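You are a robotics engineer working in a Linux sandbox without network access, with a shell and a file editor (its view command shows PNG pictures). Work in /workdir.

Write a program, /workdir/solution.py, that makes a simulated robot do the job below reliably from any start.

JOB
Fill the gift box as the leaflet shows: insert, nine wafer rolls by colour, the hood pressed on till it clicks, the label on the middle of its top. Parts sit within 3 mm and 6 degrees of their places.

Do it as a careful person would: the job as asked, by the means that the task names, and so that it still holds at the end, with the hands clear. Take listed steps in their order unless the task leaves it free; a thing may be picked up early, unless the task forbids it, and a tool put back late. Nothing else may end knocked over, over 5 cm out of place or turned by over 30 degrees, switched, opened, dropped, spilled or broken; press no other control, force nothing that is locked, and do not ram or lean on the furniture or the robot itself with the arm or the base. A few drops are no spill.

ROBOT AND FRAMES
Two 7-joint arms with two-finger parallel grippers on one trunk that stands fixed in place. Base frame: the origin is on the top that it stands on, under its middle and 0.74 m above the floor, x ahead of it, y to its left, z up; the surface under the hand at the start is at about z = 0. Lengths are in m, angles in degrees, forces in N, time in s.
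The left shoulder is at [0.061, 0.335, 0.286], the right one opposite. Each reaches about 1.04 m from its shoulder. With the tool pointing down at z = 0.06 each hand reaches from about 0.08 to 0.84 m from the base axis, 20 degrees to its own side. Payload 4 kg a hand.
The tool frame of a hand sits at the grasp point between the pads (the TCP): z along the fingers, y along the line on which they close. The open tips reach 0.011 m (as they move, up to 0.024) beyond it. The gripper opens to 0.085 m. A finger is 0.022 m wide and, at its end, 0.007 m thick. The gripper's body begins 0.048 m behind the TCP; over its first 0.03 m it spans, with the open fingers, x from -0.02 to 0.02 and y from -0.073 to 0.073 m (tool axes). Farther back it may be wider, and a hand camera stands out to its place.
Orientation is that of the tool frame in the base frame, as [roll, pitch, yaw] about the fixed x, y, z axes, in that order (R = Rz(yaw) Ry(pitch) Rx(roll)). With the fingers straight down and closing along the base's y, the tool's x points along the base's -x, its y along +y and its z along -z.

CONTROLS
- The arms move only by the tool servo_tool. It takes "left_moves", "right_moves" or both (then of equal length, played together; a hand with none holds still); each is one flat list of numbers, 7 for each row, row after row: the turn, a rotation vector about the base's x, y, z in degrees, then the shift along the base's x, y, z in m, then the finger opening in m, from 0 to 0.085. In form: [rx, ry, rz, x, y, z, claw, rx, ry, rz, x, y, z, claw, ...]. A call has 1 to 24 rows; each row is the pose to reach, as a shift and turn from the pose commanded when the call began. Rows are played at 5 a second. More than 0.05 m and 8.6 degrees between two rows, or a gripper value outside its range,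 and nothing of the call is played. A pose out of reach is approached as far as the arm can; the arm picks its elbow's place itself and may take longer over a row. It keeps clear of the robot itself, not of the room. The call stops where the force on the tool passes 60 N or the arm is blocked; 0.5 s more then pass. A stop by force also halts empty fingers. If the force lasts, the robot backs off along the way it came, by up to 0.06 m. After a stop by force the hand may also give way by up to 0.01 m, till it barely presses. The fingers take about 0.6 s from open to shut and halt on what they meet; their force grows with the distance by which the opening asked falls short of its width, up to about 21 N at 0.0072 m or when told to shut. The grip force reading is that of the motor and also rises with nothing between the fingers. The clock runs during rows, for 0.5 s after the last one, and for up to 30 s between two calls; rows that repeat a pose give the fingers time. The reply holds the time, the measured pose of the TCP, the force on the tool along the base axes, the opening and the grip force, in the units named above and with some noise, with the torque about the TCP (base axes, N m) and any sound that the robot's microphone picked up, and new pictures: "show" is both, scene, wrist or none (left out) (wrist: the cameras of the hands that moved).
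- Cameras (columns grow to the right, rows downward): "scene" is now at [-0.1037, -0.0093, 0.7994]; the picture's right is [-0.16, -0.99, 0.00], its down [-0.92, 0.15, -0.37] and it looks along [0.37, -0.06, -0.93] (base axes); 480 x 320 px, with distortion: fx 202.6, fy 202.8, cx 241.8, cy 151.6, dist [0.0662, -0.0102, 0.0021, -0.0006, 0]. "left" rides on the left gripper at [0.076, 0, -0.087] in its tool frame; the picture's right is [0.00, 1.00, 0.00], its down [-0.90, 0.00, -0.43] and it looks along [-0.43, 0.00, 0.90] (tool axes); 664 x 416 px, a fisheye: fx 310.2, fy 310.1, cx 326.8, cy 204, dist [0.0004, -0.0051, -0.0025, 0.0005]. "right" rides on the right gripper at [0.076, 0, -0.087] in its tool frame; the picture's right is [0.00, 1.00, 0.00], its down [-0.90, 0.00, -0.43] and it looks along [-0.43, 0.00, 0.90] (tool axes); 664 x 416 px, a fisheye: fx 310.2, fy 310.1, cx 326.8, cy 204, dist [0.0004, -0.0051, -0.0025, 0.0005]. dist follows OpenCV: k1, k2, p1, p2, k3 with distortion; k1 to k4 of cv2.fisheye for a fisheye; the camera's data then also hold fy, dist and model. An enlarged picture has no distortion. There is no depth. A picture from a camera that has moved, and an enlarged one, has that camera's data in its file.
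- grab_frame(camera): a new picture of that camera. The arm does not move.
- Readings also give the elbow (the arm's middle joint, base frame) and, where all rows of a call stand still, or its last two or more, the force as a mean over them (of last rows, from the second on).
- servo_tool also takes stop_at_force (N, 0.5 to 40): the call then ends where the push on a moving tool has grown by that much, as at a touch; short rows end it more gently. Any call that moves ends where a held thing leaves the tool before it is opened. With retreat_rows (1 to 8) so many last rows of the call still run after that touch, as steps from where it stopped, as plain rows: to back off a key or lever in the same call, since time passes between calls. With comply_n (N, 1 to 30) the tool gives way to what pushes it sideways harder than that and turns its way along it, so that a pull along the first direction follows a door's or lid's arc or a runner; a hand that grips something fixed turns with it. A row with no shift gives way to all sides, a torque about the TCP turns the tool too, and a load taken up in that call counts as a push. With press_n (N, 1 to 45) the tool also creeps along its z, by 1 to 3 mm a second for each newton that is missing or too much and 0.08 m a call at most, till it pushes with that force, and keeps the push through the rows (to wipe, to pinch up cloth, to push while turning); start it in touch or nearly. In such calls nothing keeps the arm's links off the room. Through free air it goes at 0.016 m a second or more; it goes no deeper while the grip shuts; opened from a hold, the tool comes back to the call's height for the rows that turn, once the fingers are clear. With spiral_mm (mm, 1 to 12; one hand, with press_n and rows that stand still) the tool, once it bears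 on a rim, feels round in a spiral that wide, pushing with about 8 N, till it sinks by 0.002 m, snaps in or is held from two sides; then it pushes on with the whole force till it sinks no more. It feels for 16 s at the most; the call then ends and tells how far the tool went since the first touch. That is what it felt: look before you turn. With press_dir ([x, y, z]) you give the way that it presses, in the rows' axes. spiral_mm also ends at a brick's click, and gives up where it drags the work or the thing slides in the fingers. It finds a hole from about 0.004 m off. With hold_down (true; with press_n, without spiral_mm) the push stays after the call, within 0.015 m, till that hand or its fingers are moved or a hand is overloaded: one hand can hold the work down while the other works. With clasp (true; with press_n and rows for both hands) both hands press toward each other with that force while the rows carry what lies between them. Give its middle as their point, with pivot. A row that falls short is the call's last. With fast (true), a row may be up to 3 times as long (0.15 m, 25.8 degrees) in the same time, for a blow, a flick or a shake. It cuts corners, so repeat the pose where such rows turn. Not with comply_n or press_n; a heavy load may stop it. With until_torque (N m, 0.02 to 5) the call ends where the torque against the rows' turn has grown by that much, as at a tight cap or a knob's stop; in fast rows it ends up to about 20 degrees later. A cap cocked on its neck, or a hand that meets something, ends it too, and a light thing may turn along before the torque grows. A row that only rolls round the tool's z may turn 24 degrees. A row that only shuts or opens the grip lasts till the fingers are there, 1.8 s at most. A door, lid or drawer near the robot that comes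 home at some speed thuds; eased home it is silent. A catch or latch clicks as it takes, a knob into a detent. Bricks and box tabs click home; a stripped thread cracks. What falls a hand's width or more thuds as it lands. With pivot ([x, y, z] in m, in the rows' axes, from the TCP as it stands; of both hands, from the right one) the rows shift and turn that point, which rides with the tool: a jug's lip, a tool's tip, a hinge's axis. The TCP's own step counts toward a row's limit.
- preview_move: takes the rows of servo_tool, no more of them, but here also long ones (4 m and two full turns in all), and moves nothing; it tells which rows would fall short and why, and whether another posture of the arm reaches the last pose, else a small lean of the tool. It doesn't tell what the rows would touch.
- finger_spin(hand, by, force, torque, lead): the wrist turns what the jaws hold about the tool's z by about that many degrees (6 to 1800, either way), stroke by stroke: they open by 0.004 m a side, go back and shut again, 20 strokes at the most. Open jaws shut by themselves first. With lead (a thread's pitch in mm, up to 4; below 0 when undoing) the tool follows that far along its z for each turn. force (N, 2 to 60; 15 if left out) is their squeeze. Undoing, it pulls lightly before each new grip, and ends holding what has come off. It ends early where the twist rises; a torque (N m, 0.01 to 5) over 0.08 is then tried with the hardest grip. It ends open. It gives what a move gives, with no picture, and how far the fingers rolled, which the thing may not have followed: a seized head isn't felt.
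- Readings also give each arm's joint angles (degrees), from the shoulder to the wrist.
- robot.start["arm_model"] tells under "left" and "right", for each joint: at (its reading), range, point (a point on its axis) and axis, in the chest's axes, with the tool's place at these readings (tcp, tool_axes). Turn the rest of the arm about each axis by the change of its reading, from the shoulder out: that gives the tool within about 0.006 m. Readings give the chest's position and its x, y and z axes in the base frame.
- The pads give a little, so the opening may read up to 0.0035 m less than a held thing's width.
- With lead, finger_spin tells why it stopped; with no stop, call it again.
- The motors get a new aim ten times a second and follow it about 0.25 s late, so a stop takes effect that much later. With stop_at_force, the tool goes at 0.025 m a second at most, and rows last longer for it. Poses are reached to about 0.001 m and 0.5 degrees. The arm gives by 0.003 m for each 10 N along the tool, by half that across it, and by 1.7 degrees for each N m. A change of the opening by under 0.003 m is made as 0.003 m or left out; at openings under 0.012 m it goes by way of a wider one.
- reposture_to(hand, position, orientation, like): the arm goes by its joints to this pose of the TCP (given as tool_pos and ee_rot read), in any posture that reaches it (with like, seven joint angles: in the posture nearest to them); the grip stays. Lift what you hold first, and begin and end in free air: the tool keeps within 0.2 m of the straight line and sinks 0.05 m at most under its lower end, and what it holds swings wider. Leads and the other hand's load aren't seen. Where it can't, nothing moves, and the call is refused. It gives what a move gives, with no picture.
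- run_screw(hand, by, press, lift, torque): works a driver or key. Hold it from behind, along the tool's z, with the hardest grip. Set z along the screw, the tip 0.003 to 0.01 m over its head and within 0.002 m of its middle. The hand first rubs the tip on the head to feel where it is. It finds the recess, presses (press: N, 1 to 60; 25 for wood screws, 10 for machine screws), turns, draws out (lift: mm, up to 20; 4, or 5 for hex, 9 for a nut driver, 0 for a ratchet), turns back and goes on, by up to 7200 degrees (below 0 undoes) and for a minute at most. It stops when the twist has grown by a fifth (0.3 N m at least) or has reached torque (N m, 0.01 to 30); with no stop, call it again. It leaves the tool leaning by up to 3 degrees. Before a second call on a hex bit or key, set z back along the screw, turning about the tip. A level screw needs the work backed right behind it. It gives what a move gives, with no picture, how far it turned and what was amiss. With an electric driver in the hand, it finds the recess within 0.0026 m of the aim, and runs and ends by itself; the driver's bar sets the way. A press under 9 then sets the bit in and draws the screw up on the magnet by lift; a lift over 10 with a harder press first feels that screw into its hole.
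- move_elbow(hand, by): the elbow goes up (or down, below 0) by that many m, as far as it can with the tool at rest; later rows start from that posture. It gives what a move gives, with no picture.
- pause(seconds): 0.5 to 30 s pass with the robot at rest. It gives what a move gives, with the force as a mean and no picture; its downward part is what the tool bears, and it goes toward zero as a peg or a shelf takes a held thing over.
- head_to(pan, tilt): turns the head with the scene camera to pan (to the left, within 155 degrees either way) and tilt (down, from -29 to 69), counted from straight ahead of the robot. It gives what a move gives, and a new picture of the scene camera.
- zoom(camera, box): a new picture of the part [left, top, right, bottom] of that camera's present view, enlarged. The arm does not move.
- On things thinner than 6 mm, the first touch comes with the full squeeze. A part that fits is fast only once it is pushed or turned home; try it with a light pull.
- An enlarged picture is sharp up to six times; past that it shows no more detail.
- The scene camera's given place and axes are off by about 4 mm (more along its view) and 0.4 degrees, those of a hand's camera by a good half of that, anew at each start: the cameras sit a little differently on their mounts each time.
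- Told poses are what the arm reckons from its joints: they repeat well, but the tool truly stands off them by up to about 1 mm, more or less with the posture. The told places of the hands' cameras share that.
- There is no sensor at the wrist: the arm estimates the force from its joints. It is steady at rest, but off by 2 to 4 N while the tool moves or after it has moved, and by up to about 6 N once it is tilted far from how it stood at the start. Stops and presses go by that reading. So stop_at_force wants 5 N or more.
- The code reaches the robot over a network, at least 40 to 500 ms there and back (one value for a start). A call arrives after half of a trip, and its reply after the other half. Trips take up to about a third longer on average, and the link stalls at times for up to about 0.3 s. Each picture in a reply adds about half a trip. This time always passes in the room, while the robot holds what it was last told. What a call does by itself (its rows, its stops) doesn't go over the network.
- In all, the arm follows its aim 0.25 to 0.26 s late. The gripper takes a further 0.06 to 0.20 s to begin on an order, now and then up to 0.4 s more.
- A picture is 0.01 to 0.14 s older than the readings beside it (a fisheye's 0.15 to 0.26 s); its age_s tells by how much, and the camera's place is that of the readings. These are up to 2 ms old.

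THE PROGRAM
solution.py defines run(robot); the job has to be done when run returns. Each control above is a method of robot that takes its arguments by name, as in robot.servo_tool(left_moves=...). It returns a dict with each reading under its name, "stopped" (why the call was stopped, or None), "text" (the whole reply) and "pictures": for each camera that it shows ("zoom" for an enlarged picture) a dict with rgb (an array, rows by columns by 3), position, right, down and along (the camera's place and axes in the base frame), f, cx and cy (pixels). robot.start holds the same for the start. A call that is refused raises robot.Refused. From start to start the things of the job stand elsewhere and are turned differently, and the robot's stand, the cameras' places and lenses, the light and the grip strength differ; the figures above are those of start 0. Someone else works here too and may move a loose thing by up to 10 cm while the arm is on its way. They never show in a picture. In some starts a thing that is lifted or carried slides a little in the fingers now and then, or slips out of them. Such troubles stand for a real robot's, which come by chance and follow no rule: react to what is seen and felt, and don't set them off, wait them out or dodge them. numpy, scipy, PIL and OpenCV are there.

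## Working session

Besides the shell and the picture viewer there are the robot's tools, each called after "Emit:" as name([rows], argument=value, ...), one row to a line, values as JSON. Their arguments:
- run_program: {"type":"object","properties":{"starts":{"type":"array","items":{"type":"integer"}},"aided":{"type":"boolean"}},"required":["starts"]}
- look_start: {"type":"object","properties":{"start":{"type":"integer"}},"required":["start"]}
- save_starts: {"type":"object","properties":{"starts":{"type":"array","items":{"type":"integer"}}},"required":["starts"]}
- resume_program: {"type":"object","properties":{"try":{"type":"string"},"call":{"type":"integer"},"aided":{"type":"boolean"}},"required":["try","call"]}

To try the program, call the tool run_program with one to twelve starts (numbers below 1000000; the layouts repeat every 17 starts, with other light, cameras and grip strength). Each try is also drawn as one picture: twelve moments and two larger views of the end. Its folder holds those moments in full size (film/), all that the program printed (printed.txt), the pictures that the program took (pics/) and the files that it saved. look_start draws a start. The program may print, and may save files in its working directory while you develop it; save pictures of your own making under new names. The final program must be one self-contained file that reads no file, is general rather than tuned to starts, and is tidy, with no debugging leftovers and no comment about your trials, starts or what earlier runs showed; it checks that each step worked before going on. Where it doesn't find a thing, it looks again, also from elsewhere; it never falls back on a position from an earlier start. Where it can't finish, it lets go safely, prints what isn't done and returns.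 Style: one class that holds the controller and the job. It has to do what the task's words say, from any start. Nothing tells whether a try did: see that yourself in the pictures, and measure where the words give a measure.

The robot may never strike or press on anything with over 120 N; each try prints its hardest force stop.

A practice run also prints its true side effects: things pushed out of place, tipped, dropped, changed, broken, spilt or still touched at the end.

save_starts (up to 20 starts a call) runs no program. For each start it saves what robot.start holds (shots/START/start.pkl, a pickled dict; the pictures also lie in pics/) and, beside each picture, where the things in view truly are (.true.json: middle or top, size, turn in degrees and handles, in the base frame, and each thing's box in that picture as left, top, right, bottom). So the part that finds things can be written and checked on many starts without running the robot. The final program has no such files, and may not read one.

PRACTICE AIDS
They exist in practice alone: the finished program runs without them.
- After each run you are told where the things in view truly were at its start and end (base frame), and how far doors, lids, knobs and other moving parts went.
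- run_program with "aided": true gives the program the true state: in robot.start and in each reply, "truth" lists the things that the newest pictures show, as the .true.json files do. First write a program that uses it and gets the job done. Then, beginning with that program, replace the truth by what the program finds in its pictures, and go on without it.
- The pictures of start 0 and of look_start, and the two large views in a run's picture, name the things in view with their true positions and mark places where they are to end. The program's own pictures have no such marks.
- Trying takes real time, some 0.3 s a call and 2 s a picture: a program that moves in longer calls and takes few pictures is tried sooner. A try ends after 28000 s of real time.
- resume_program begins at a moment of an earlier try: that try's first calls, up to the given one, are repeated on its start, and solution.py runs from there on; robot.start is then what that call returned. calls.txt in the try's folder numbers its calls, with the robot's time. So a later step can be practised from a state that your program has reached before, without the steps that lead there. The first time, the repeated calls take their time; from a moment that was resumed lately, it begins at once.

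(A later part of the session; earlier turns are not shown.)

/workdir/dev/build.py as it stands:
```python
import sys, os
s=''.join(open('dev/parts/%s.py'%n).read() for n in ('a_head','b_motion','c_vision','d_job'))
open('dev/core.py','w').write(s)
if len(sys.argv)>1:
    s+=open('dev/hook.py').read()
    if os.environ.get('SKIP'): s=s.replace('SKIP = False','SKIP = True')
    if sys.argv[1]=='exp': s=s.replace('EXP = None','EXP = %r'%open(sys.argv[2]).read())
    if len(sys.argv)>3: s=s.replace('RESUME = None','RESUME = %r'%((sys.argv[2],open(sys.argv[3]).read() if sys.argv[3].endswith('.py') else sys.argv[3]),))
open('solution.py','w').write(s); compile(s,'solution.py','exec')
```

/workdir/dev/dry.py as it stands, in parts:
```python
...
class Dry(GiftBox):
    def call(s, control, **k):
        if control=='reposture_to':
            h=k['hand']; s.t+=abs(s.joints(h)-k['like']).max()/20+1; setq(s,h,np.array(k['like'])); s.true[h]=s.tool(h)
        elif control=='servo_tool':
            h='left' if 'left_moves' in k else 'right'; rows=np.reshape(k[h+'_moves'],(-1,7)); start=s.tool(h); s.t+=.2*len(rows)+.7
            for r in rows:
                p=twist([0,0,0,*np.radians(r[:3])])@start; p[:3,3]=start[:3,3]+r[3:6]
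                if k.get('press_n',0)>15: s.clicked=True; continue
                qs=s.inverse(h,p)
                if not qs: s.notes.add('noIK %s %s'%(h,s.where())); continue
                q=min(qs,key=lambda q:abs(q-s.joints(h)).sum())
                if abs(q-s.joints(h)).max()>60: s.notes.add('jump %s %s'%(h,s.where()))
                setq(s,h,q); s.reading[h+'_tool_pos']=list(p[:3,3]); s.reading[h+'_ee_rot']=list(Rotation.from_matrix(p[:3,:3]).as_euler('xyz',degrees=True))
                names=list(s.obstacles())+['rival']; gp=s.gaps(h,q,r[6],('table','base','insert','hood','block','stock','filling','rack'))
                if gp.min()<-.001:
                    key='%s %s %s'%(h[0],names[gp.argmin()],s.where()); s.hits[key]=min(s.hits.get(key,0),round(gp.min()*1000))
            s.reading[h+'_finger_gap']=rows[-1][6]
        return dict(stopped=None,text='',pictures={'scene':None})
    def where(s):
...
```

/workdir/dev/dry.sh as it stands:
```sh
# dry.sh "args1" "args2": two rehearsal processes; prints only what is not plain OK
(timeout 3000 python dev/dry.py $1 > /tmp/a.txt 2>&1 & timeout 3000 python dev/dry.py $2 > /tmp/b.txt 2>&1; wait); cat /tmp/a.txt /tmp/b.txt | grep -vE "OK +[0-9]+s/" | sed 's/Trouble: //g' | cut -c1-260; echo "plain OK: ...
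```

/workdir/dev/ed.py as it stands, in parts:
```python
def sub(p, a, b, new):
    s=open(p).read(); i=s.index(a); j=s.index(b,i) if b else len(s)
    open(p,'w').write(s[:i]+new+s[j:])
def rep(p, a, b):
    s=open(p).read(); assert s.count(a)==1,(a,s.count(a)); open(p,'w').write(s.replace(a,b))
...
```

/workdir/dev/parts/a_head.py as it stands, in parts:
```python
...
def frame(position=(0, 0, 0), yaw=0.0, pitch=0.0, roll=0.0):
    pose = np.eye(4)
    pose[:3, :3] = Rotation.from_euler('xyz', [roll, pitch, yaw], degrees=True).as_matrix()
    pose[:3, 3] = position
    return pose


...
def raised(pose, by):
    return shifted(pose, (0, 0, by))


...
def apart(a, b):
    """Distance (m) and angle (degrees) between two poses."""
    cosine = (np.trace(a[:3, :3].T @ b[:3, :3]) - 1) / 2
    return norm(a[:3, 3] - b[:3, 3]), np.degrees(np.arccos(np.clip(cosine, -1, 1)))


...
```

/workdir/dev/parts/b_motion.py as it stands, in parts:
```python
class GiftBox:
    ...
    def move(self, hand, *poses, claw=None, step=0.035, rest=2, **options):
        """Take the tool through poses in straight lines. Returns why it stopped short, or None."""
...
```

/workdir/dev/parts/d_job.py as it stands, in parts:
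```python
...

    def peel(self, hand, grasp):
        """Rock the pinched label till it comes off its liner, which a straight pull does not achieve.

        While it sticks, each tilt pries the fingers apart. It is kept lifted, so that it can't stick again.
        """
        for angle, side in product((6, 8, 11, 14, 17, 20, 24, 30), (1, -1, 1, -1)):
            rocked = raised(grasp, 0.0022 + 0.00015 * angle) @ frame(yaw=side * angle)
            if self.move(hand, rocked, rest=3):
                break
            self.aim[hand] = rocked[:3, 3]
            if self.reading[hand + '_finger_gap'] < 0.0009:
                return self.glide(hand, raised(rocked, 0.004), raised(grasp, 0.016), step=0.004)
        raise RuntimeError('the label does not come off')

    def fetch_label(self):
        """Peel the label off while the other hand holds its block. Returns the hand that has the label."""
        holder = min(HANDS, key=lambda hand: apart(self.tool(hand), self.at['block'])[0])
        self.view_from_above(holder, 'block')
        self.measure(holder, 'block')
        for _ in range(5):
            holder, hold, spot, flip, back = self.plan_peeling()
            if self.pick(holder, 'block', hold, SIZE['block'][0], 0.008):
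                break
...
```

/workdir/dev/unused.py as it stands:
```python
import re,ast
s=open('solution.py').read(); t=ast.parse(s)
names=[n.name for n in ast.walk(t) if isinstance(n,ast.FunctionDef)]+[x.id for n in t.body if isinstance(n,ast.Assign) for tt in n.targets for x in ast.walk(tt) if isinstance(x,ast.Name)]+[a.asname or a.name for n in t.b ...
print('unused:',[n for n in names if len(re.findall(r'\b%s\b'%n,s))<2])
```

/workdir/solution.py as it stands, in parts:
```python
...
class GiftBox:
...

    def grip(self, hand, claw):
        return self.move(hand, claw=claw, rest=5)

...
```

```bash
cd /workdir; cat > /tmp/ed1.py <<'E'
exec(open('dev/ed.py').read())
sub(J,"    def peel(self, hand, grasp):","    def fetch_label(self):",'''    def tug(self, hand, *poses, **options):
        """Move against something that holds the tool back. The robot goes on aiming at the last pose."""
        if stopped := self.move(hand, *poses, **options):
            raise RuntimeError(f'the {hand} hand did not get through: {stopped}')
        self.aim[hand] = poses[-1][:3, 3]

    def peel(self, hand, grasp):
        """Rock the pinched label till it comes off its liner, which a straight pull does not achieve.

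        While it sticks, each tilt pries the fingers apart. It is kept lifted, so that it can't stick again.
        """
        for angle, side in product((6, 8, 11, 14, 17, 20, 24, 30), (1, -1, 1, -1)):
            rocked = raised(grasp, 0.0022 + 0.00015 * angle) @ frame(yaw=side * angle)
            self.tug(hand, rocked, rest=3)
            if self.reading[hand + '_finger_gap'] < 0.0009:
                return self.tug(hand, raised(rocked, 0.004), raised(grasp, 0.016), step=0.004)
        raise RuntimeError('the label does not come off')

''')
E
cat dev/ed.py; python /tmp/ed1.py; sed -n 745,770p dev/parts/d_job.py; grep -n "def call" -A22 dev/parts/b_motion.py dev/parts/a_head.py | cut -d- -f3- | cut -c1-140; grep -n "def commanded" -A8 dev/parts/b_motion.py
```

```text
def sub(p, a, b, new):
    s=open(p).read(); i=s.index(a); j=s.index(b,i) if b else len(s)
    open(p,'w').write(s[:i]+new+s[j:])
def rep(p, a, b):
    s=open(p).read(); assert s.count(a)==1,(a,s.count(a)); open(p,'w').write(s.replace(a,b))
V='dev/parts/c_vision.py'; J='dev/parts/d_job.py'; M='dev/parts/b_motion.py'; H='dev/parts/a_head.py'; K='dev/hook.py'
        self.rise(hand)

    def tug(self, hand, *poses, **options):
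        """Move against something that holds the tool back. The robot goes on aiming at the last pose."""
        if stopped := self.move(hand, *poses, **options):
            raise RuntimeError(f'the {hand} hand did not get through: {stopped}')
        self.aim[hand] = poses[-1][:3, 3]

    def peel(self, hand, grasp):
        """Rock the pinched label till it comes off its liner, which a straight pull does not achieve.

        While it sticks, each tilt pries the fingers apart. It is kept lifted, so that it can't stick again.
        """
        for angle, side in product((6, 8, 11, 14, 17, 20, 24, 30), (1, -1, 1, -1)):
            rocked = raised(grasp, 0.0022 + 0.00015 * angle) @ frame(yaw=side * angle)
            self.tug(hand, rocked, rest=3)
            if self.reading[hand + '_finger_gap'] < 0.0009:
                return self.tug(hand, raised(rocked, 0.004), raised(grasp, 0.016), step=0.004)
        raise RuntimeError('the label does not come off')

    def fetch_label(self):
        """Peel the label off while the other hand holds its block. Returns the hand that has the label."""
        holder = min(HANDS, key=lambda hand: apart(self.tool(hand), self.at['block'])[0])
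        self.view_from_above(holder, 'block')
        self.measure(holder, 'block')
        for _ in range(5):
dev/parts/b_motion.py:175:    def call(self, control, **arguments):
        reply = getattr(self.robot, control)(**arguments)
        self.reading.update(reply)
        self.clicked |= any(text.startswith('heard') and ('snap' in text or 'click' in text)
                            for text in reply['text'].splitlines())
        return reply

    def commanded(self, hand):
        """The pose from which the robot counts the next rows."""
        pose = self.tool(hand)
        pose[:3, 3] = self.aim[hand]
        return pose

    def move(self, hand, *poses, claw=None, step=0.035, rest=2, **options):
        """Take the tool through poses in straight lines. Returns why it stopped short, or None."""
        self.claw[hand] = self.claw[hand] if claw is None else claw
        path = [self.commanded(hand)]
        for pose in poses:
            distance, angle = apart(path[-1], pose)
            count = int(max(distance / step, angle / 7)) + 1
            path += [blend(path[-1], pose, (i + 1) / count) for i in range(count)]
        path += [path[-1]] * rest
        for first in range(0, len(path) - 1, 24):
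182:    def commanded(self, hand):
183-        """The pose from which the robot counts the next rows."""
184-        pose = self.tool(hand)
185-        pose[:3, 3] = self.aim[hand]
186-        return pose
187-
188-    def move(self, hand, *poses, claw=None, step=0.035, rest=2, **options):
189-        """Take the tool through poses in straight lines. Returns why it stopped short, or None."""
190-        self.claw[hand] = self.claw[hand] if claw is None else claw
```

```bash
cd /workdir; cat > /tmp/ed2.py <<'E'
exec(open('dev/ed.py').read())
s=open(J).read(); i=s.index("    def tug("); j=s.index("    def peel(")
tug=s[i:j]; open(J,'w').write(s[:i]+s[j:])
rep(M,"    def grip(self, hand, claw):",tug+"    def grip(self, hand, claw):")
rep('dev/dry.py',"        return dict(stopped=None,text='',pictures={'scene':None})","        return dict(stopped=None,text='',pictures={'scene':None},left_finger_force=1,right_finger_force=1)")
E
python /tmp/ed2.py; python dev/build.py; awk 'length>120' solution.py; python dev/unused.py; wc -l solution.py; time timeout 560 bash dev/dry.sh "0 1 2 3 4 5 6 7" "8 9 10 11 12 13 14 15 16"
```

```text
unused: ['__init__']
1782 solution.py
plain OK: 17 of 17
real	3m54.929s
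user	7m0.910s
sys	0m0.315s
```

```bash
cd /workdir; cp solution.py dev/clean_099.py; grep -c "hook\|pickle\|open(" solution.py
```

```text
0
```

Emit:
run_program(starts=[2036,2037,2038,2039,2040,2041,2042,2043,2044,2045,2046,2047])

```text
start 2036: the program ran to its end; ended at 149 s after 76 calls; force stops 0; side effects: none; picture: runs/099_start2036/film.png
truly, at the start (base frame, m): gift box base middle [0.197, 0.014, 0.01], turned 137.0 degrees; holed insert middle [0.162, 0.322, 0.015], turned 79.0 degrees; pink wafer roll middle [0.165, -0.118, 0.048], turned -90.0 degrees; pink wafer roll middle [0.165, -0.17, 0.048], turned -90.0 degrees; pink wafer roll middle [0.165, -0.222, 0.048], turned -90.0 degrees; pink wafer roll middle [0.215, -0.118, 0.048], turned -90.0 degrees; chocolate wafer roll middle [0.215, -0.17, 0.048], turned -90.0 degrees; chocolate wafer roll middle [0.215, -0.222, 0.048], turned -90.0 degrees; green wafer roll middle [0.265, -0.118, 0.048], turned -90.0 degrees; green wafer roll middle [0.265, -0.17, 0.048], turned -90.0 degrees; green wafer roll middle [0.265, -0.222, 0.048], turned -90.0 degrees; gift label middle [0.342, 0.103, 0.046], turned -81.0 degrees; clear hood middle [0.281, 0.342, 0.043], turned 102.0 degrees; leaflet middle [0.528, 0.087, 0.133], turned -88.0 degrees; label block middle [0.367, 0.107, 0.023], turned -81.0 degrees; roll rack middle [0.215, -0.17, 0.015], turned -90.0 degrees
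truly, at the end (base frame, m): gift box base middle [0.197, 0.014, 0.01], turned 137.0 degrees; holed insert middle [0.162, 0.322, 0.015], turned 79.0 degrees; pink wafer roll middle [0.165, -0.118, 0.048], turned -90.0 degrees; pink wafer roll middle [0.165, -0.17, 0.048], turned -90.0 degrees; pink wafer roll middle [0.165, -0.222, 0.048], turned -90.0 degrees; pink wafer roll middle [0.215, -0.118, 0.048], turned -90.0 degrees; chocolate wafer roll middle [0.215, -0.17, 0.048], turned -90.0 degrees; chocolate wafer roll middle [0.215, -0.222, 0.048], turned -90.0 degrees; green wafer roll middle [0.265, -0.118, 0.048], turned -90.0 degrees; green wafer roll middle [0.265, -0.17, 0.048], turned -90.0 degrees; green wafer roll middle [0.265, -0.222, 0.048], turned -90.0 degrees; gift label middle [0.342, 0.103, 0.046], turned -81.0 degrees; clear hood middle [0.281, 0.342, 0.043], turned 102.0 degrees; tea towel middle [0.174, 0.62, 0.023], its own corners [[0.236, 0.721, 0.034], [0.122, 0.703, 0.001], [0.167, 0.572, 0.058], [0.27, 0.556, 0.005]], 26% lying open; roll rack middle [0.215, -0.17, 0.015], turned -90.0 degrees
Trouble: the right arm has no free way.
Trouble: the left arm has no free way.
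Trouble: the right arm has no free way.
Trouble: the left arm has no free way.
Trouble: the right arm has no free way.
Not done: insert, pink rolls, chocolate rolls, green rolls, hood, pressing the hood, label, pressing the label, label on the middle

start 2037: the program ran to its end; ended at 910 s after 451 calls; force stops 0; side effects: none; picture: runs/099_start2037/film.png
truly, at the start (base frame, m): gift box base middle [0.32, 0.041, 0.01], turned -10.0 degrees; holed insert middle [0.243, 0.205, 0.015], turned -96.0 degrees; pink wafer roll middle [0.261, -0.17, 0.048], turned -89.0 degrees; pink wafer roll middle [0.262, -0.222, 0.048], turned -89.0 degrees; pink wafer roll middle [0.262, -0.274, 0.048], turned -89.0 degrees; pink wafer roll middle [0.311, -0.169, 0.048], turned -89.0 degrees; chocolate wafer roll middle [0.312, -0.221, 0.048], turned -89.0 degrees; chocolate wafer roll middle [0.312, -0.273, 0.048], turned -89.0 degrees; green wafer roll middle [0.361, -0.169, 0.048], turned -89.0 degrees; green wafer roll middle [0.362, -0.221, 0.048], turned -89.0 degrees; green wafer roll middle [0.362, -0.273, 0.048], turned -89.0 degrees; gift label middle [0.433, 0.047, 0.046], turned -91.0 degrees; clear hood middle [0.356, 0.249, 0.043], turned -93.0 degrees; roll rack middle [0.312, -0.221, 0.015], turned -89.0 degrees; label block middle [0.459, 0.046, 0.023], turned -91.0 degrees; leaflet middle [0.608, -0.006, 0.133], turned -91.0 degrees
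truly, at the end (base frame, m): gift box base middle [0.323, 0.042, 0.01], turned -7.0 degrees; holed insert middle [0.322, 0.042, 0.019], turned -7.0 degrees; pink wafer roll middle [0.308, 0.055, 0.047], turned -63.0 degrees; pink wafer roll middle [0.384, 0.023, 0.047], turned -66.0 degrees; pink wafer roll middle [0.257, 0.038, 0.047], turned -53.0 degrees; pink wafer roll middle [0.339, 0.052, 0.047], turned -66.0 degrees; chocolate wafer roll middle [0.289, 0.034, 0.047], turned -53.0 degrees; chocolate wafer roll middle [0.352, 0.026, 0.047], turned -52.0 degrees; green wafer roll middle [0.372, 0.048, 0.047], turned -66.0 degrees; green wafer roll middle [0.32, 0.03, 0.047], turned -54.0 degrees; green wafer roll middle [0.277, 0.06, 0.047], turned -36.0 degrees; gift label middle [0.322, 0.042, 0.096], turned 172.0 degrees; clear hood middle [0.323, 0.042, 0.053], turned -7.0 degrees; tea towel middle [0.274, 0.57, 0.023], its own corners [[0.336, 0.671, 0.034], [0.222, 0.653, 0.001], [0.267, 0.522, 0.058], [0.37, 0.506, 0.005]], 26% lying open; roll rack middle [0.312, -0.221, 0.015], turned -89.0 degrees
The gift box is filled, shut and labelled.

start 2038: the program ran to its end; ended at 808 s after 468 calls; force stops 0; side effects: none; picture: runs/099_start2038/film.png
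truly, at the start (base frame, m): gift box base middle [0.237, 0.052, 0.01], turned 152.0 degrees; holed insert middle [0.188, 0.314, 0.015], turned 65.0 degrees; pink wafer roll middle [0.215, -0.118, 0.048], turned -90.0 degrees; pink wafer roll middle [0.215, -0.17, 0.048], turned -90.0 degrees; pink wafer roll middle [0.215, -0.222, 0.048], turned -90.0 degrees; pink wafer roll middle [0.265, -0.118, 0.048], turned -90.0 degrees; chocolate wafer roll middle [0.265, -0.17, 0.048], turned -90.0 degrees; chocolate wafer roll middle [0.265, -0.222, 0.048], turned -90.0 degrees; green wafer roll middle [0.315, -0.118, 0.048], turned -90.0 degrees; green wafer roll middle [0.315, -0.17, 0.048], turned -90.0 degrees; green wafer roll middle [0.315, -0.222, 0.048], turned -90.0 degrees; gift label middle [0.375, 0.086, 0.046], turned -91.0 degrees; clear hood middle [0.331, 0.282, 0.043], turned -93.0 degrees; label block middle [0.401, 0.086, 0.023], turned -91.0 degrees; leaflet middle [0.572, -0.021, 0.133], turned -86.0 degrees; roll rack middle [0.265, -0.17, 0.015], turned -90.0 degrees
truly, at the end (base frame, m): gift box base middle [0.243, 0.049, 0.01], turned 152.0 degrees; holed insert middle [0.243, 0.05, 0.019], turned -28.0 degrees; pink wafer roll middle [0.235, 0.069, 0.047], turned -74.0 degrees; pink wafer roll middle [0.182, 0.07, 0.047], turned -44.0 degrees; pink wafer roll middle [0.294, 0.009, 0.047], turned 61.0 degrees; pink wafer roll middle [0.263, 0.054, 0.047], turned -74.0 degrees; chocolate wafer roll middle [0.21, 0.056, 0.047], turned -59.0 degrees; chocolate wafer roll middle [0.267, 0.025, 0.047], turned -58.0 degrees; green wafer roll middle [0.208, 0.084, 0.047], turned -59.0 degrees; green wafer roll middle [0.292, 0.038, 0.047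], turned -59.0 degrees; green wafer roll middle [0.238, 0.041, 0.047], turned -44.0 degrees; gift label middle [0.242, 0.05, 0.096], turned 153.0 degrees; clear hood middle [0.243, 0.049, 0.053], turned -28.0 degrees; tea towel middle [0.224, 0.619, 0.023], its own corners [[0.287, 0.721, 0.034], [0.172, 0.703, 0.001], [0.217, 0.572, 0.058], [0.321, 0.556, 0.005]], 26% lying open; roll rack middle [0.265, -0.17, 0.015], turned -90.0 degrees
Trouble: the right arm does not reach.
The gift box is filled, shut and labelled.

start 2039: the program ran to its end; ended at 926 s after 487 calls; force stops 0; side effects: none; picture: runs/099_start2039/film.png
truly, at the start (base frame, m): gift box base middle [0.287, -0.141, 0.01], turned -175.0 degrees; holed insert middle [0.267, 0.055, 0.015], turned 150.0 degrees; pink wafer roll middle [0.265, -0.268, 0.048], turned -90.0 degrees; pink wafer roll middle [0.265, -0.32, 0.048], turned -90.0 degrees; pink wafer roll middle [0.265, -0.372, 0.048], turned -90.0 degrees; pink wafer roll middle [0.315, -0.268, 0.048], turned -90.0 degrees; chocolate wafer roll middle [0.315, -0.32, 0.048], turned -90.0 degrees; chocolate wafer roll middle [0.315, -0.372, 0.048], turned -90.0 degrees; green wafer roll middle [0.365, -0.268, 0.048], turned -90.0 degrees; green wafer roll middle [0.365, -0.32, 0.048], turned -90.0 degrees; green wafer roll middle [0.365, -0.372, 0.048], turned -90.0 degrees; gift label middle [0.405, 0.019, 0.046], turned -123.0 degrees; clear hood middle [0.362, 0.189, 0.043], turned 171.0 degrees; label block middle [0.427, 0.005, 0.023], turned -123.0 degrees; leaflet middle [0.643, -0.189, 0.133], turned -90.0 degrees; roll rack middle [0.315, -0.32, 0.015], turned -90.0 degrees
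truly, at the end (base frame, m): gift box base middle [0.288, -0.141, 0.01], turned -175.0 degrees; holed insert middle [0.288, -0.141, 0.019], turned -176.0 degrees; pink wafer roll middle [0.223, -0.134, 0.047], turned -26.0 degrees; pink wafer roll middle [0.272, -0.155, 0.047], turned -41.0 degrees; pink wafer roll middle [0.304, -0.152, 0.047], turned -25.0 degrees; pink wafer roll middle [0.351, -0.124, 0.047], turned -69.0 degrees; chocolate wafer roll middle [0.319, -0.126, 0.047], turned -56.0 degrees; chocolate wafer roll middle [0.255, -0.131, 0.047], turned -40.0 degrees; green wafer roll middle [0.336, -0.151, 0.047], turned -71.0 degrees; green wafer roll middle [0.287, -0.129, 0.047], turned -56.0 degrees; green wafer roll middle [0.24, -0.157, 0.047], turned -42.0 degrees; gift label middle [0.287, -0.141, 0.096], turned 168.0 degrees; clear hood middle [0.288, -0.141, 0.053], turned -175.0 degrees; tea towel middle [0.274, 0.469, 0.023], its own corners [[0.337, 0.571, 0.034], [0.222, 0.553, 0.001], [0.267, 0.422, 0.058], [0.371, 0.406, 0.005]], 26% lying open; roll rack middle [0.315, -0.32, 0.015], turned -90.0 degrees; leaflet middle [0.643, -0.189, 0.133], turned -90.0 degrees
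The gift box is filled, shut and labelled.

start 2040: the program ran to its end; ended at 840 s after 469 calls; force stops 0; side effects: none; picture: runs/099_start2040/film.png
truly, at the start (base frame, m): gift box base middle [0.246, -0.003, 0.01], turned 116.0 degrees; holed insert middle [0.193, 0.294, 0.015], turned -115.0 degrees; pink wafer roll middle [0.215, -0.168, 0.048], turned -90.0 degrees; pink wafer roll middle [0.215, -0.22, 0.048], turned -90.0 degrees; pink wafer roll middle [0.215, -0.272, 0.048], turned -90.0 degrees; pink wafer roll middle [0.265, -0.168, 0.048], turned -90.0 degrees; chocolate wafer roll middle [0.265, -0.22, 0.048], turned -90.0 degrees; chocolate wafer roll middle [0.265, -0.272, 0.048], turned -90.0 degrees; green wafer roll middle [0.315, -0.168, 0.048], turned -90.0 degrees; green wafer roll middle [0.315, -0.22, 0.048], turned -90.0 degrees; green wafer roll middle [0.315, -0.272, 0.048], turned -90.0 degrees; gift label middle [0.385, 0.103, 0.046], turned -104.0 degrees; clear hood middle [0.309, 0.214, 0.043], turned -93.0 degrees; leaflet middle [0.58, -0.001, 0.133], turned -88.0 degrees; label block middle [0.41, 0.097, 0.023], turned -104.0 degrees; roll rack middle [0.265, -0.22, 0.015], turned -90.0 degrees
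truly, at the end (base frame, m): gift box base middle [0.247, -0.006, 0.01], turned 116.0 degrees; holed insert middle [0.247, -0.006, 0.019], turned -64.0 degrees; pink wafer roll middle [0.266, -0.016, 0.047], turned -110.0 degrees; pink wafer roll middle [0.252, 0.014, 0.047], turned -94.0 degrees; pink wafer roll middle [0.208, 0.046, 0.047], turned 86.0 degrees; pink wafer roll middle [0.265, -0.069, 0.047], turned -79.0 degrees; chocolate wafer roll middle [0.251, -0.04, 0.047], turned -64.0 degrees; chocolate wafer roll middle [0.223, 0.017, 0.047], turned -49.0 degrees; green wafer roll middle [0.236, -0.012, 0.047], turned -64.0 degrees; green wafer roll middle [0.237, 0.043, 0.047], turned -49.0 degrees; green wafer roll middle [0.28, -0.044, 0.047], turned -49.0 degrees; gift label middle [0.246, -0.006, 0.096], turned 151.0 degrees; clear hood middle [0.247, -0.006, 0.053], turned -64.0 degrees; tea towel middle [0.224, 0.57, 0.023], its own corners [[0.286, 0.671, 0.034], [0.172, 0.653, 0.001], [0.217, 0.522, 0.058], [0.32, 0.506, 0.005]], 26% lying open; roll rack middle [0.265, -0.22, 0.015], turned -90.0 degrees
The gift box is filled, shut and labelled.

start 2041: the program ran to its end; ended at 811 s after 463 calls; force stops 0; side effects: none; picture: runs/099_start2041/film.png
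truly, at the start (base frame, m): gift box base middle [0.293, -0.139, 0.01], turned 40.0 degrees; holed insert middle [0.23, 0.103, 0.015], turned -94.0 degrees; pink wafer roll middle [0.265, -0.268, 0.048], turned -90.0 degrees; pink wafer roll middle [0.265, -0.32, 0.048], turned -90.0 degrees; pink wafer roll middle [0.265, -0.372, 0.048], turned -90.0 degrees; pink wafer roll middle [0.315, -0.268, 0.048], turned -90.0 degrees; chocolate wafer roll middle [0.315, -0.32, 0.048], turned -90.0 degrees; chocolate wafer roll middle [0.315, -0.372, 0.048], turned -90.0 degrees; green wafer roll middle [0.365, -0.268, 0.048], turned -90.0 degrees; green wafer roll middle [0.365, -0.32, 0.048], turned -90.0 degrees; green wafer roll middle [0.365, -0.372, 0.048], turned -90.0 degrees; gift label middle [0.42, -0.031, 0.046], turned -89.0 degrees; clear hood middle [0.376, 0.118, 0.043], turned -70.0 degrees; label block middle [0.446, -0.031, 0.023], turned -89.0 degrees; leaflet middle [0.632, -0.025, 0.133], turned -90.0 degrees; roll rack middle [0.315, -0.32, 0.015], turned -90.0 degrees
truly, at the end (base frame, m): gift box base middle [0.291, -0.143, 0.01], turned 41.0 degrees; holed insert middle [0.29, -0.142, 0.019], turned -139.0 degrees; pink wafer roll middle [0.286, -0.162, 0.047], turned -154.0 degrees; pink wafer roll middle [0.331, -0.09, 0.047], turned 26.0 degrees; pink wafer roll middle [0.234, -0.176, 0.047], turned 41.0 degrees; pink wafer roll middle [0.311, -0.141, 0.047], turned -63.0 degrees; chocolate wafer roll middle [0.258, -0.154, 0.047], turned -49.0 degrees; chocolate wafer roll middle [0.306, -0.112, 0.047], turned -34.0 degrees; green wafer roll middle [0.333, -0.12, 0.047], turned -65.0 degrees; green wafer roll middle [0.282, -0.133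, 0.047], turned -49.0 degrees; green wafer roll middle [0.262, -0.184, 0.047], turned -49.0 degrees; gift label middle [0.29, -0.143, 0.096], turned 44.0 degrees; clear hood middle [0.291, -0.143, 0.053], turned -139.0 degrees; tea towel middle [0.274, 0.469, 0.023], its own corners [[0.337, 0.571, 0.034], [0.222, 0.553, 0.001], [0.267, 0.422, 0.058], [0.371, 0.406, 0.005]], 26% lying open; roll rack middle [0.315, -0.32, 0.015], turned -90.0 degrees
The gift box is filled, shut and labelled.

start 2042: the program ran to its end; ended at 966 s after 469 calls; force stops 0; side effects: none; picture: runs/099_start2042/film.png
truly, at the start (base frame, m): gift box base middle [0.245, 0.01, 0.01], turned -46.0 degrees; holed insert middle [0.216, 0.294, 0.015], turned -84.0 degrees; pink wafer roll middle [0.215, -0.168, 0.048], turned -90.0 degrees; pink wafer roll middle [0.215, -0.22, 0.048], turned -90.0 degrees; pink wafer roll middle [0.215, -0.272, 0.048], turned -90.0 degrees; pink wafer roll middle [0.265, -0.168, 0.048], turned -90.0 degrees; chocolate wafer roll middle [0.265, -0.22, 0.048], turned -90.0 degrees; chocolate wafer roll middle [0.265, -0.272, 0.048], turned -90.0 degrees; green wafer roll middle [0.315, -0.168, 0.048], turned -90.0 degrees; green wafer roll middle [0.315, -0.22, 0.048], turned -90.0 degrees; green wafer roll middle [0.315, -0.272, 0.048], turned -90.0 degrees; gift label middle [0.362, 0.056, 0.046], turned -67.0 degrees; clear hood middle [0.298, 0.275, 0.043], turned -93.0 degrees; leaflet middle [0.59, -0.071, 0.133], turned -90.0 degrees; label block middle [0.386, 0.066, 0.023], turned -67.0 degrees; roll rack middle [0.265, -0.22, 0.015], turned -90.0 degrees
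truly, at the end (base frame, m): gift box base middle [0.249, 0.008, 0.01], turned -45.0 degrees; holed insert middle [0.249, 0.008, 0.019], turned -45.0 degrees; pink wafer roll middle [0.27, 0.005, 0.047], turned -92.0 degrees; pink wafer roll middle [0.246, 0.027, 0.047], turned -75.0 degrees; pink wafer roll middle [0.285, -0.047, 0.047], turned 105.0 degrees; pink wafer roll middle [0.196, 0.045, 0.047], turned -60.0 degrees; chocolate wafer roll middle [0.218, 0.021, 0.047], turned -45.0 degrees; chocolate wafer roll middle [0.263, -0.024, 0.047], turned 119.0 degrees; green wafer roll middle [0.223, 0.051, 0.047], turned -61.0 degrees; green wafer roll middle [0.292, -0.018, 0.047], turned -61.0 degrees; green wafer roll middle [0.24, -0.001, 0.047], turned -30.0 degrees; gift label middle [0.248, 0.007, 0.096], turned 139.0 degrees; clear hood middle [0.249, 0.008, 0.053], turned -45.0 degrees; tea towel middle [0.224, 0.57, 0.023], its own corners [[0.286, 0.671, 0.034], [0.172, 0.653, 0.001], [0.217, 0.522, 0.058], [0.32, 0.506, 0.005]], 26% lying open; roll rack middle [0.265, -0.22, 0.015], turned -90.0 degrees
The gift box is filled, shut and labelled.

start 2043: the program ran to its end; ended at 871 s after 511 calls; force stops 0; side effects: none; picture: runs/099_start2043/film.png
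truly, at the start (base frame, m): gift box base middle [0.212, -0.076, 0.01], turned -91.0 degrees; holed insert middle [0.136, 0.199, 0.015], turned -96.0 degrees; pink wafer roll middle [0.165, -0.218, 0.048], turned -90.0 degrees; pink wafer roll middle [0.165, -0.27, 0.048], turned -90.0 degrees; pink wafer roll middle [0.165, -0.322, 0.048], turned -90.0 degrees; pink wafer roll middle [0.215, -0.218, 0.048], turned -90.0 degrees; chocolate wafer roll middle [0.215, -0.27, 0.048], turned -90.0 degrees; chocolate wafer roll middle [0.215, -0.322, 0.048], turned -90.0 degrees; green wafer roll middle [0.265, -0.218, 0.048], turned -90.0 degrees; green wafer roll middle [0.265, -0.27, 0.048], turned -90.0 degrees; green wafer roll middle [0.265, -0.322, 0.048], turned -90.0 degrees; gift label middle [0.298, 0.011, 0.046], turned -74.0 degrees; clear hood middle [0.263, 0.188, 0.043], turned -85.0 degrees; leaflet middle [0.521, -0.157, 0.133], turned -85.0 degrees; label block middle [0.323, 0.018, 0.023], turned -74.0 degrees; roll rack middle [0.215, -0.27, 0.015], turned -90.0 degrees
truly, at the end (base frame, m): gift box base middle [0.212, -0.078, 0.01], turned -90.0 degrees; holed insert middle [0.213, -0.078, 0.019], turned 90.0 degrees; pink wafer roll middle [0.224, -0.143, 0.047], turned 180.0 degrees; pink wafer roll middle [0.201, -0.095, 0.047], turned -116.0 degrees; pink wafer roll middle [0.201, -0.063, 0.047], turned -91.0 degrees; pink wafer roll middle [0.226, -0.014, 0.047], turned -135.0 degrees; chocolate wafer roll middle [0.225, -0.11, 0.047], turned -105.0 degrees; chocolate wafer roll middle [0.225, -0.047, 0.047], turned -90.0 degrees; green wafer roll middle [0.225, -0.079, 0.047], turned -60.0 degrees; green wafer roll middle [0.2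, -0.128, 0.047], turned -75.0 degrees; green wafer roll middle [0.2, -0.031, 0.047], turned -60.0 degrees; gift label middle [0.212, -0.078, 0.096], turned 137.0 degrees; clear hood middle [0.212, -0.078, 0.053], turned -90.0 degrees; tea towel middle [0.174, 0.52, 0.023], its own corners [[0.236, 0.621, 0.034], [0.122, 0.603, 0.001], [0.167, 0.472, 0.058], [0.27, 0.456, 0.005]], 26% lying open; roll rack middle [0.215, -0.27, 0.015], turned -90.0 degrees; leaflet middle [0.521, -0.157, 0.133], turned -85.0 degrees
Trouble: the hood stands too high.
The gift box is filled, shut and labelled.

start 2044: the program ran to its end; ended at 809 s after 459 calls; force stops 0; side effects: none; picture: runs/099_start2044/film.png
truly, at the start (base frame, m): gift box base middle [0.277, -0.093, 0.01], turned 157.0 degrees; holed insert middle [0.235, 0.137, 0.015], turned -52.0 degrees; pink wafer roll middle [0.265, -0.218, 0.048], turned -90.0 degrees; pink wafer roll middle [0.265, -0.27, 0.048], turned -90.0 degrees; pink wafer roll middle [0.265, -0.322, 0.048], turned -90.0 degrees; pink wafer roll middle [0.315, -0.218, 0.048], turned -90.0 degrees; chocolate wafer roll middle [0.315, -0.27, 0.048], turned -90.0 degrees; chocolate wafer roll middle [0.315, -0.322, 0.048], turned -90.0 degrees; green wafer roll middle [0.365, -0.218, 0.048], turned -90.0 degrees; green wafer roll middle [0.365, -0.27, 0.048], turned -90.0 degrees; green wafer roll middle [0.365, -0.322, 0.048], turned -90.0 degrees; gift label middle [0.41, 0.001, 0.046], turned -75.0 degrees; clear hood middle [0.353, 0.225, 0.043], turned 88.0 degrees; leaflet middle [0.62, -0.055, 0.133], turned -86.0 degrees; label block middle [0.435, 0.008, 0.023], turned -75.0 degrees; roll rack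 middle [0.315, -0.27, 0.015], turned -90.0 degrees
truly, at the end (base frame, m): gift box base middle [0.278, -0.093, 0.01], turned 156.0 degrees; holed insert middle [0.279, -0.093, 0.019], turned 156.0 degrees; pink wafer roll middle [0.225, -0.055, 0.047], turned -54.0 degrees; pink wafer roll middle [0.343, -0.107, 0.047], turned -39.0 degrees; pink wafer roll middle [0.259, -0.098, 0.047], turned -53.0 degrees; pink wafer roll middle [0.288, -0.111, 0.047], turned -69.0 degrees; chocolate wafer roll middle [0.255, -0.068, 0.047], turned -54.0 degrees; chocolate wafer roll middle [0.314, -0.095, 0.047], turned -54.0 degrees; green wafer roll middle [0.318, -0.124, 0.047], turned -69.0 degrees; green wafer roll middle [0.285, -0.081, 0.047], turned -54.0 degrees; green wafer roll middle [0.229, -0.083, 0.047], turned -54.0 degrees; gift label middle [0.279, -0.092, 0.096], turned 157.0 degrees; clear hood middle [0.278, -0.093, 0.053], turned 156.0 degrees; tea towel middle [0.274, 0.52, 0.023], its own corners [[0.336, 0.621, 0.034], [0.222, 0.603, 0.001], [0.267, 0.472, 0.058], [0.37, 0.456, 0.005]], 26% lying open; roll rack middle [0.315, -0.27, 0.015], turned -90.0 degrees
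The gift box is filled, shut and labelled.

start 2045: the program ran to its end; ended at 869 s after 451 calls; force stops 0; side effects: none; picture: runs/099_start2045/film.png
truly, at the start (base frame, m): gift box base middle [0.265, 0.066, 0.01], turned -173.0 degrees; holed insert middle [0.194, 0.294, 0.015], turned -105.0 degrees; pink wafer roll middle [0.215, -0.068, 0.048], turned -90.0 degrees; pink wafer roll middle [0.215, -0.12, 0.048], turned -90.0 degrees; pink wafer roll middle [0.215, -0.172, 0.048], turned -90.0 degrees; pink wafer roll middle [0.265, -0.068, 0.048], turned -90.0 degrees; chocolate wafer roll middle [0.265, -0.12, 0.048], turned -90.0 degrees; chocolate wafer roll middle [0.265, -0.172, 0.048], turned -90.0 degrees; green wafer roll middle [0.315, -0.068, 0.048], turned -90.0 degrees; green wafer roll middle [0.315, -0.12, 0.048], turned -90.0 degrees; green wafer roll middle [0.315, -0.172, 0.048], turned -90.0 degrees; gift label middle [0.382, 0.156, 0.046], turned -95.0 degrees; clear hood middle [0.336, 0.305, 0.043], turned 132.0 degrees; label block middle [0.408, 0.153, 0.023], turned -95.0 degrees; leaflet middle [0.562, 0.037, 0.133], turned -92.0 degrees; roll rack middle [0.265, -0.12, 0.015], turned -90.0 degrees
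truly, at the end (base frame, m): gift box base middle [0.27, 0.068, 0.01], turned -173.0 degrees; holed insert middle [0.269, 0.067, 0.019], turned 7.0 degrees; pink wafer roll middle [0.252, 0.078, 0.047], turned -81.0 degrees; pink wafer roll middle [0.335, 0.063, 0.047], turned -83.0 degrees; pink wafer roll middle [0.207, 0.048, 0.047], turned -68.0 degrees; pink wafer roll middle [0.284, 0.082, 0.047], turned -83.0 degrees; chocolate wafer roll middle [0.239, 0.052, 0.047], turned -67.0 degrees; chocolate wafer roll middle [0.302, 0.059, 0.047], turned -68.0 degrees; green wafer roll middle [0.221, 0.074, 0.047], turned -68.0 degrees; green wafer roll middle [0.27, 0.055, 0.047], turned -69.0 degrees; green wafer roll middle [0.316, 0.085, 0.047], turned -68.0 degrees; gift label middle [0.27, 0.068, 0.096], turned 159.0 degrees; clear hood middle [0.27, 0.068, 0.053], turned -173.0 degrees; tea towel middle [0.224, 0.669, 0.023], its own corners [[0.287, 0.771, 0.034], [0.172, 0.753, 0.001], [0.217, 0.622, 0.058], [0.321, 0.606, 0.005]], 26% lying open; roll rack middle [0.265, -0.12, 0.015], turned -90.0 degrees
The gift box is filled, shut and labelled.

start 2046: the program ran to its end; ended at 855 s after 441 calls; force stops 0; side effects: none; picture: runs/099_start2046/film.png
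truly, at the start (base frame, m): gift box base middle [0.229, -0.049, 0.01], turned -75.0 degrees; holed insert middle [0.14, 0.191, 0.015], turned -68.0 degrees; pink wafer roll middle [0.16, -0.216, 0.048], turned -88.0 degrees; pink wafer roll middle [0.162, -0.268, 0.048], turned -88.0 degrees; pink wafer roll middle [0.163, -0.32, 0.048], turned -88.0 degrees; pink wafer roll middle [0.21, -0.215, 0.048], turned -88.0 degrees; chocolate wafer roll middle [0.212, -0.267, 0.048], turned -88.0 degrees; chocolate wafer roll middle [0.213, -0.319, 0.048], turned -88.0 degrees; green wafer roll middle [0.26, -0.213, 0.048], turned -88.0 degrees; green wafer roll middle [0.262, -0.265, 0.048], turned -88.0 degrees; green wafer roll middle [0.263, -0.317, 0.048], turned -88.0 degrees; gift label middle [0.331, 0.059, 0.046], turned -99.0 degrees; clear hood middle [0.279, 0.232, 0.043], turned -96.0 degrees; label block middle [0.357, 0.055, 0.023], turned -99.0 degrees; leaflet middle [0.528, -0.085, 0.133], turned -86.0 degrees; roll rack middle [0.212, -0.267, 0.015], turned -88.0 degrees
truly, at the end (base frame, m): gift box base middle [0.227, -0.043, 0.01], turned -75.0 degrees; holed insert middle [0.227, -0.042, 0.019], turned 105.0 degrees; pink wafer roll middle [0.256, -0.101, 0.047], turned -163.0 degrees; pink wafer roll middle [0.22, -0.061, 0.047], turned -103.0 degrees; pink wafer roll middle [0.211, -0.03, 0.047], turned -73.0 degrees; pink wafer roll middle [0.222, 0.023, 0.047], turned -102.0 degrees; chocolate wafer roll middle [0.248, -0.07, 0.047], turned -90.0 degrees; chocolate wafer roll middle [0.231, -0.008, 0.047], turned -73.0 degrees; green wafer roll middle [0.239, -0.039, 0.047], turned -60.0 degrees; green wafer roll middle [0.228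, -0.092, 0.047], turned -60.0 degrees; green wafer roll middle [0.203, 0.0, 0.047], turned -42.0 degrees; gift label middle [0.227, -0.042, 0.096], turned 132.0 degrees; clear hood middle [0.227, -0.043, 0.053], turned 105.0 degrees; tea towel middle [0.174, 0.52, 0.023], its own corners [[0.236, 0.621, 0.034], [0.122, 0.603, 0.001], [0.167, 0.472, 0.058], [0.27, 0.456, 0.005]], 26% lying open; roll rack middle [0.212, -0.267, 0.015], turned -88.0 degrees; leaflet middle [0.528, -0.085, 0.133], turned -86.0 degrees
The gift box is filled, shut and labelled.

start 2047: the program ran to its end; ended at 816 s after 461 calls; force stops 0; side effects: none; picture: runs/099_start2047/film.png
truly, at the start (base frame, m): gift box base middle [0.215, -0.003, 0.01], turned -112.0 degrees; holed insert middle [0.171, 0.254, 0.015], turned 84.0 degrees; pink wafer roll middle [0.164, -0.209, 0.048], turned -90.0 degrees; pink wafer roll middle [0.164, -0.261, 0.048], turned -90.0 degrees; pink wafer roll middle [0.164, -0.313, 0.048], turned -90.0 degrees; pink wafer roll middle [0.214, -0.209, 0.048], turned -90.0 degrees; chocolate wafer roll middle [0.214, -0.261, 0.048], turned -90.0 degrees; chocolate wafer roll middle [0.214, -0.313, 0.048], turned -90.0 degrees; green wafer roll middle [0.264, -0.209, 0.048], turned -90.0 degrees; green wafer roll middle [0.264, -0.261, 0.048], turned -90.0 degrees; green wafer roll middle [0.264, -0.313, 0.048], turned -90.0 degrees; gift label middle [0.326, -0.01, 0.046], turned -94.0 degrees; clear hood middle [0.284, 0.233, 0.043], turned -102.0 degrees; leaflet middle [0.503, -0.075, 0.133], turned -90.0 degrees; label block middle [0.352, -0.012, 0.023], turned -94.0 degrees; roll rack middle [0.214, -0.261, 0.015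], turned -90.0 degrees
truly, at the end (base frame, m): gift box base middle [0.217, -0.003, 0.01], turned -112.0 degrees; holed insert middle [0.217, -0.003, 0.019], turned 68.0 degrees; pink wafer roll middle [0.204, -0.067, 0.047], turned 159.0 degrees; pink wafer roll middle [0.201, -0.014, 0.047], turned -142.0 degrees; pink wafer roll middle [0.213, 0.015, 0.047], turned -111.0 degrees; pink wafer roll middle [0.251, 0.052, 0.047], turned -142.0 degrees; chocolate wafer roll middle [0.217, -0.038, 0.047], turned -127.0 degrees; chocolate wafer roll middle [0.239, 0.022, 0.047], turned -113.0 degrees; green wafer roll middle [0.223, 0.045, 0.047], turned -51.0 degrees; green wafer roll middle [0.229, -0.007, 0.047], turned -112.0 degrees; green wafer roll middle [0.188, -0.044, 0.047], turned -81.0 degrees; gift label middle [0.217, -0.004, 0.096], turned 35.0 degrees; clear hood middle [0.217, -0.003, 0.053], turned -112.0 degrees; tea towel middle [0.174, 0.52, 0.023], its own corners [[0.236, 0.621, 0.034], [0.122, 0.603, 0.001], [0.167, 0.472, 0.058], [0.27, 0.456, 0.005]], 26% lying open; roll rack middle [0.214, -0.261, 0.015], turned -90.0 degrees; leaflet middle [0.503, -0.075, 0.133], turned -90.0 degrees
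The gift box is filled, shut and labelled.
```

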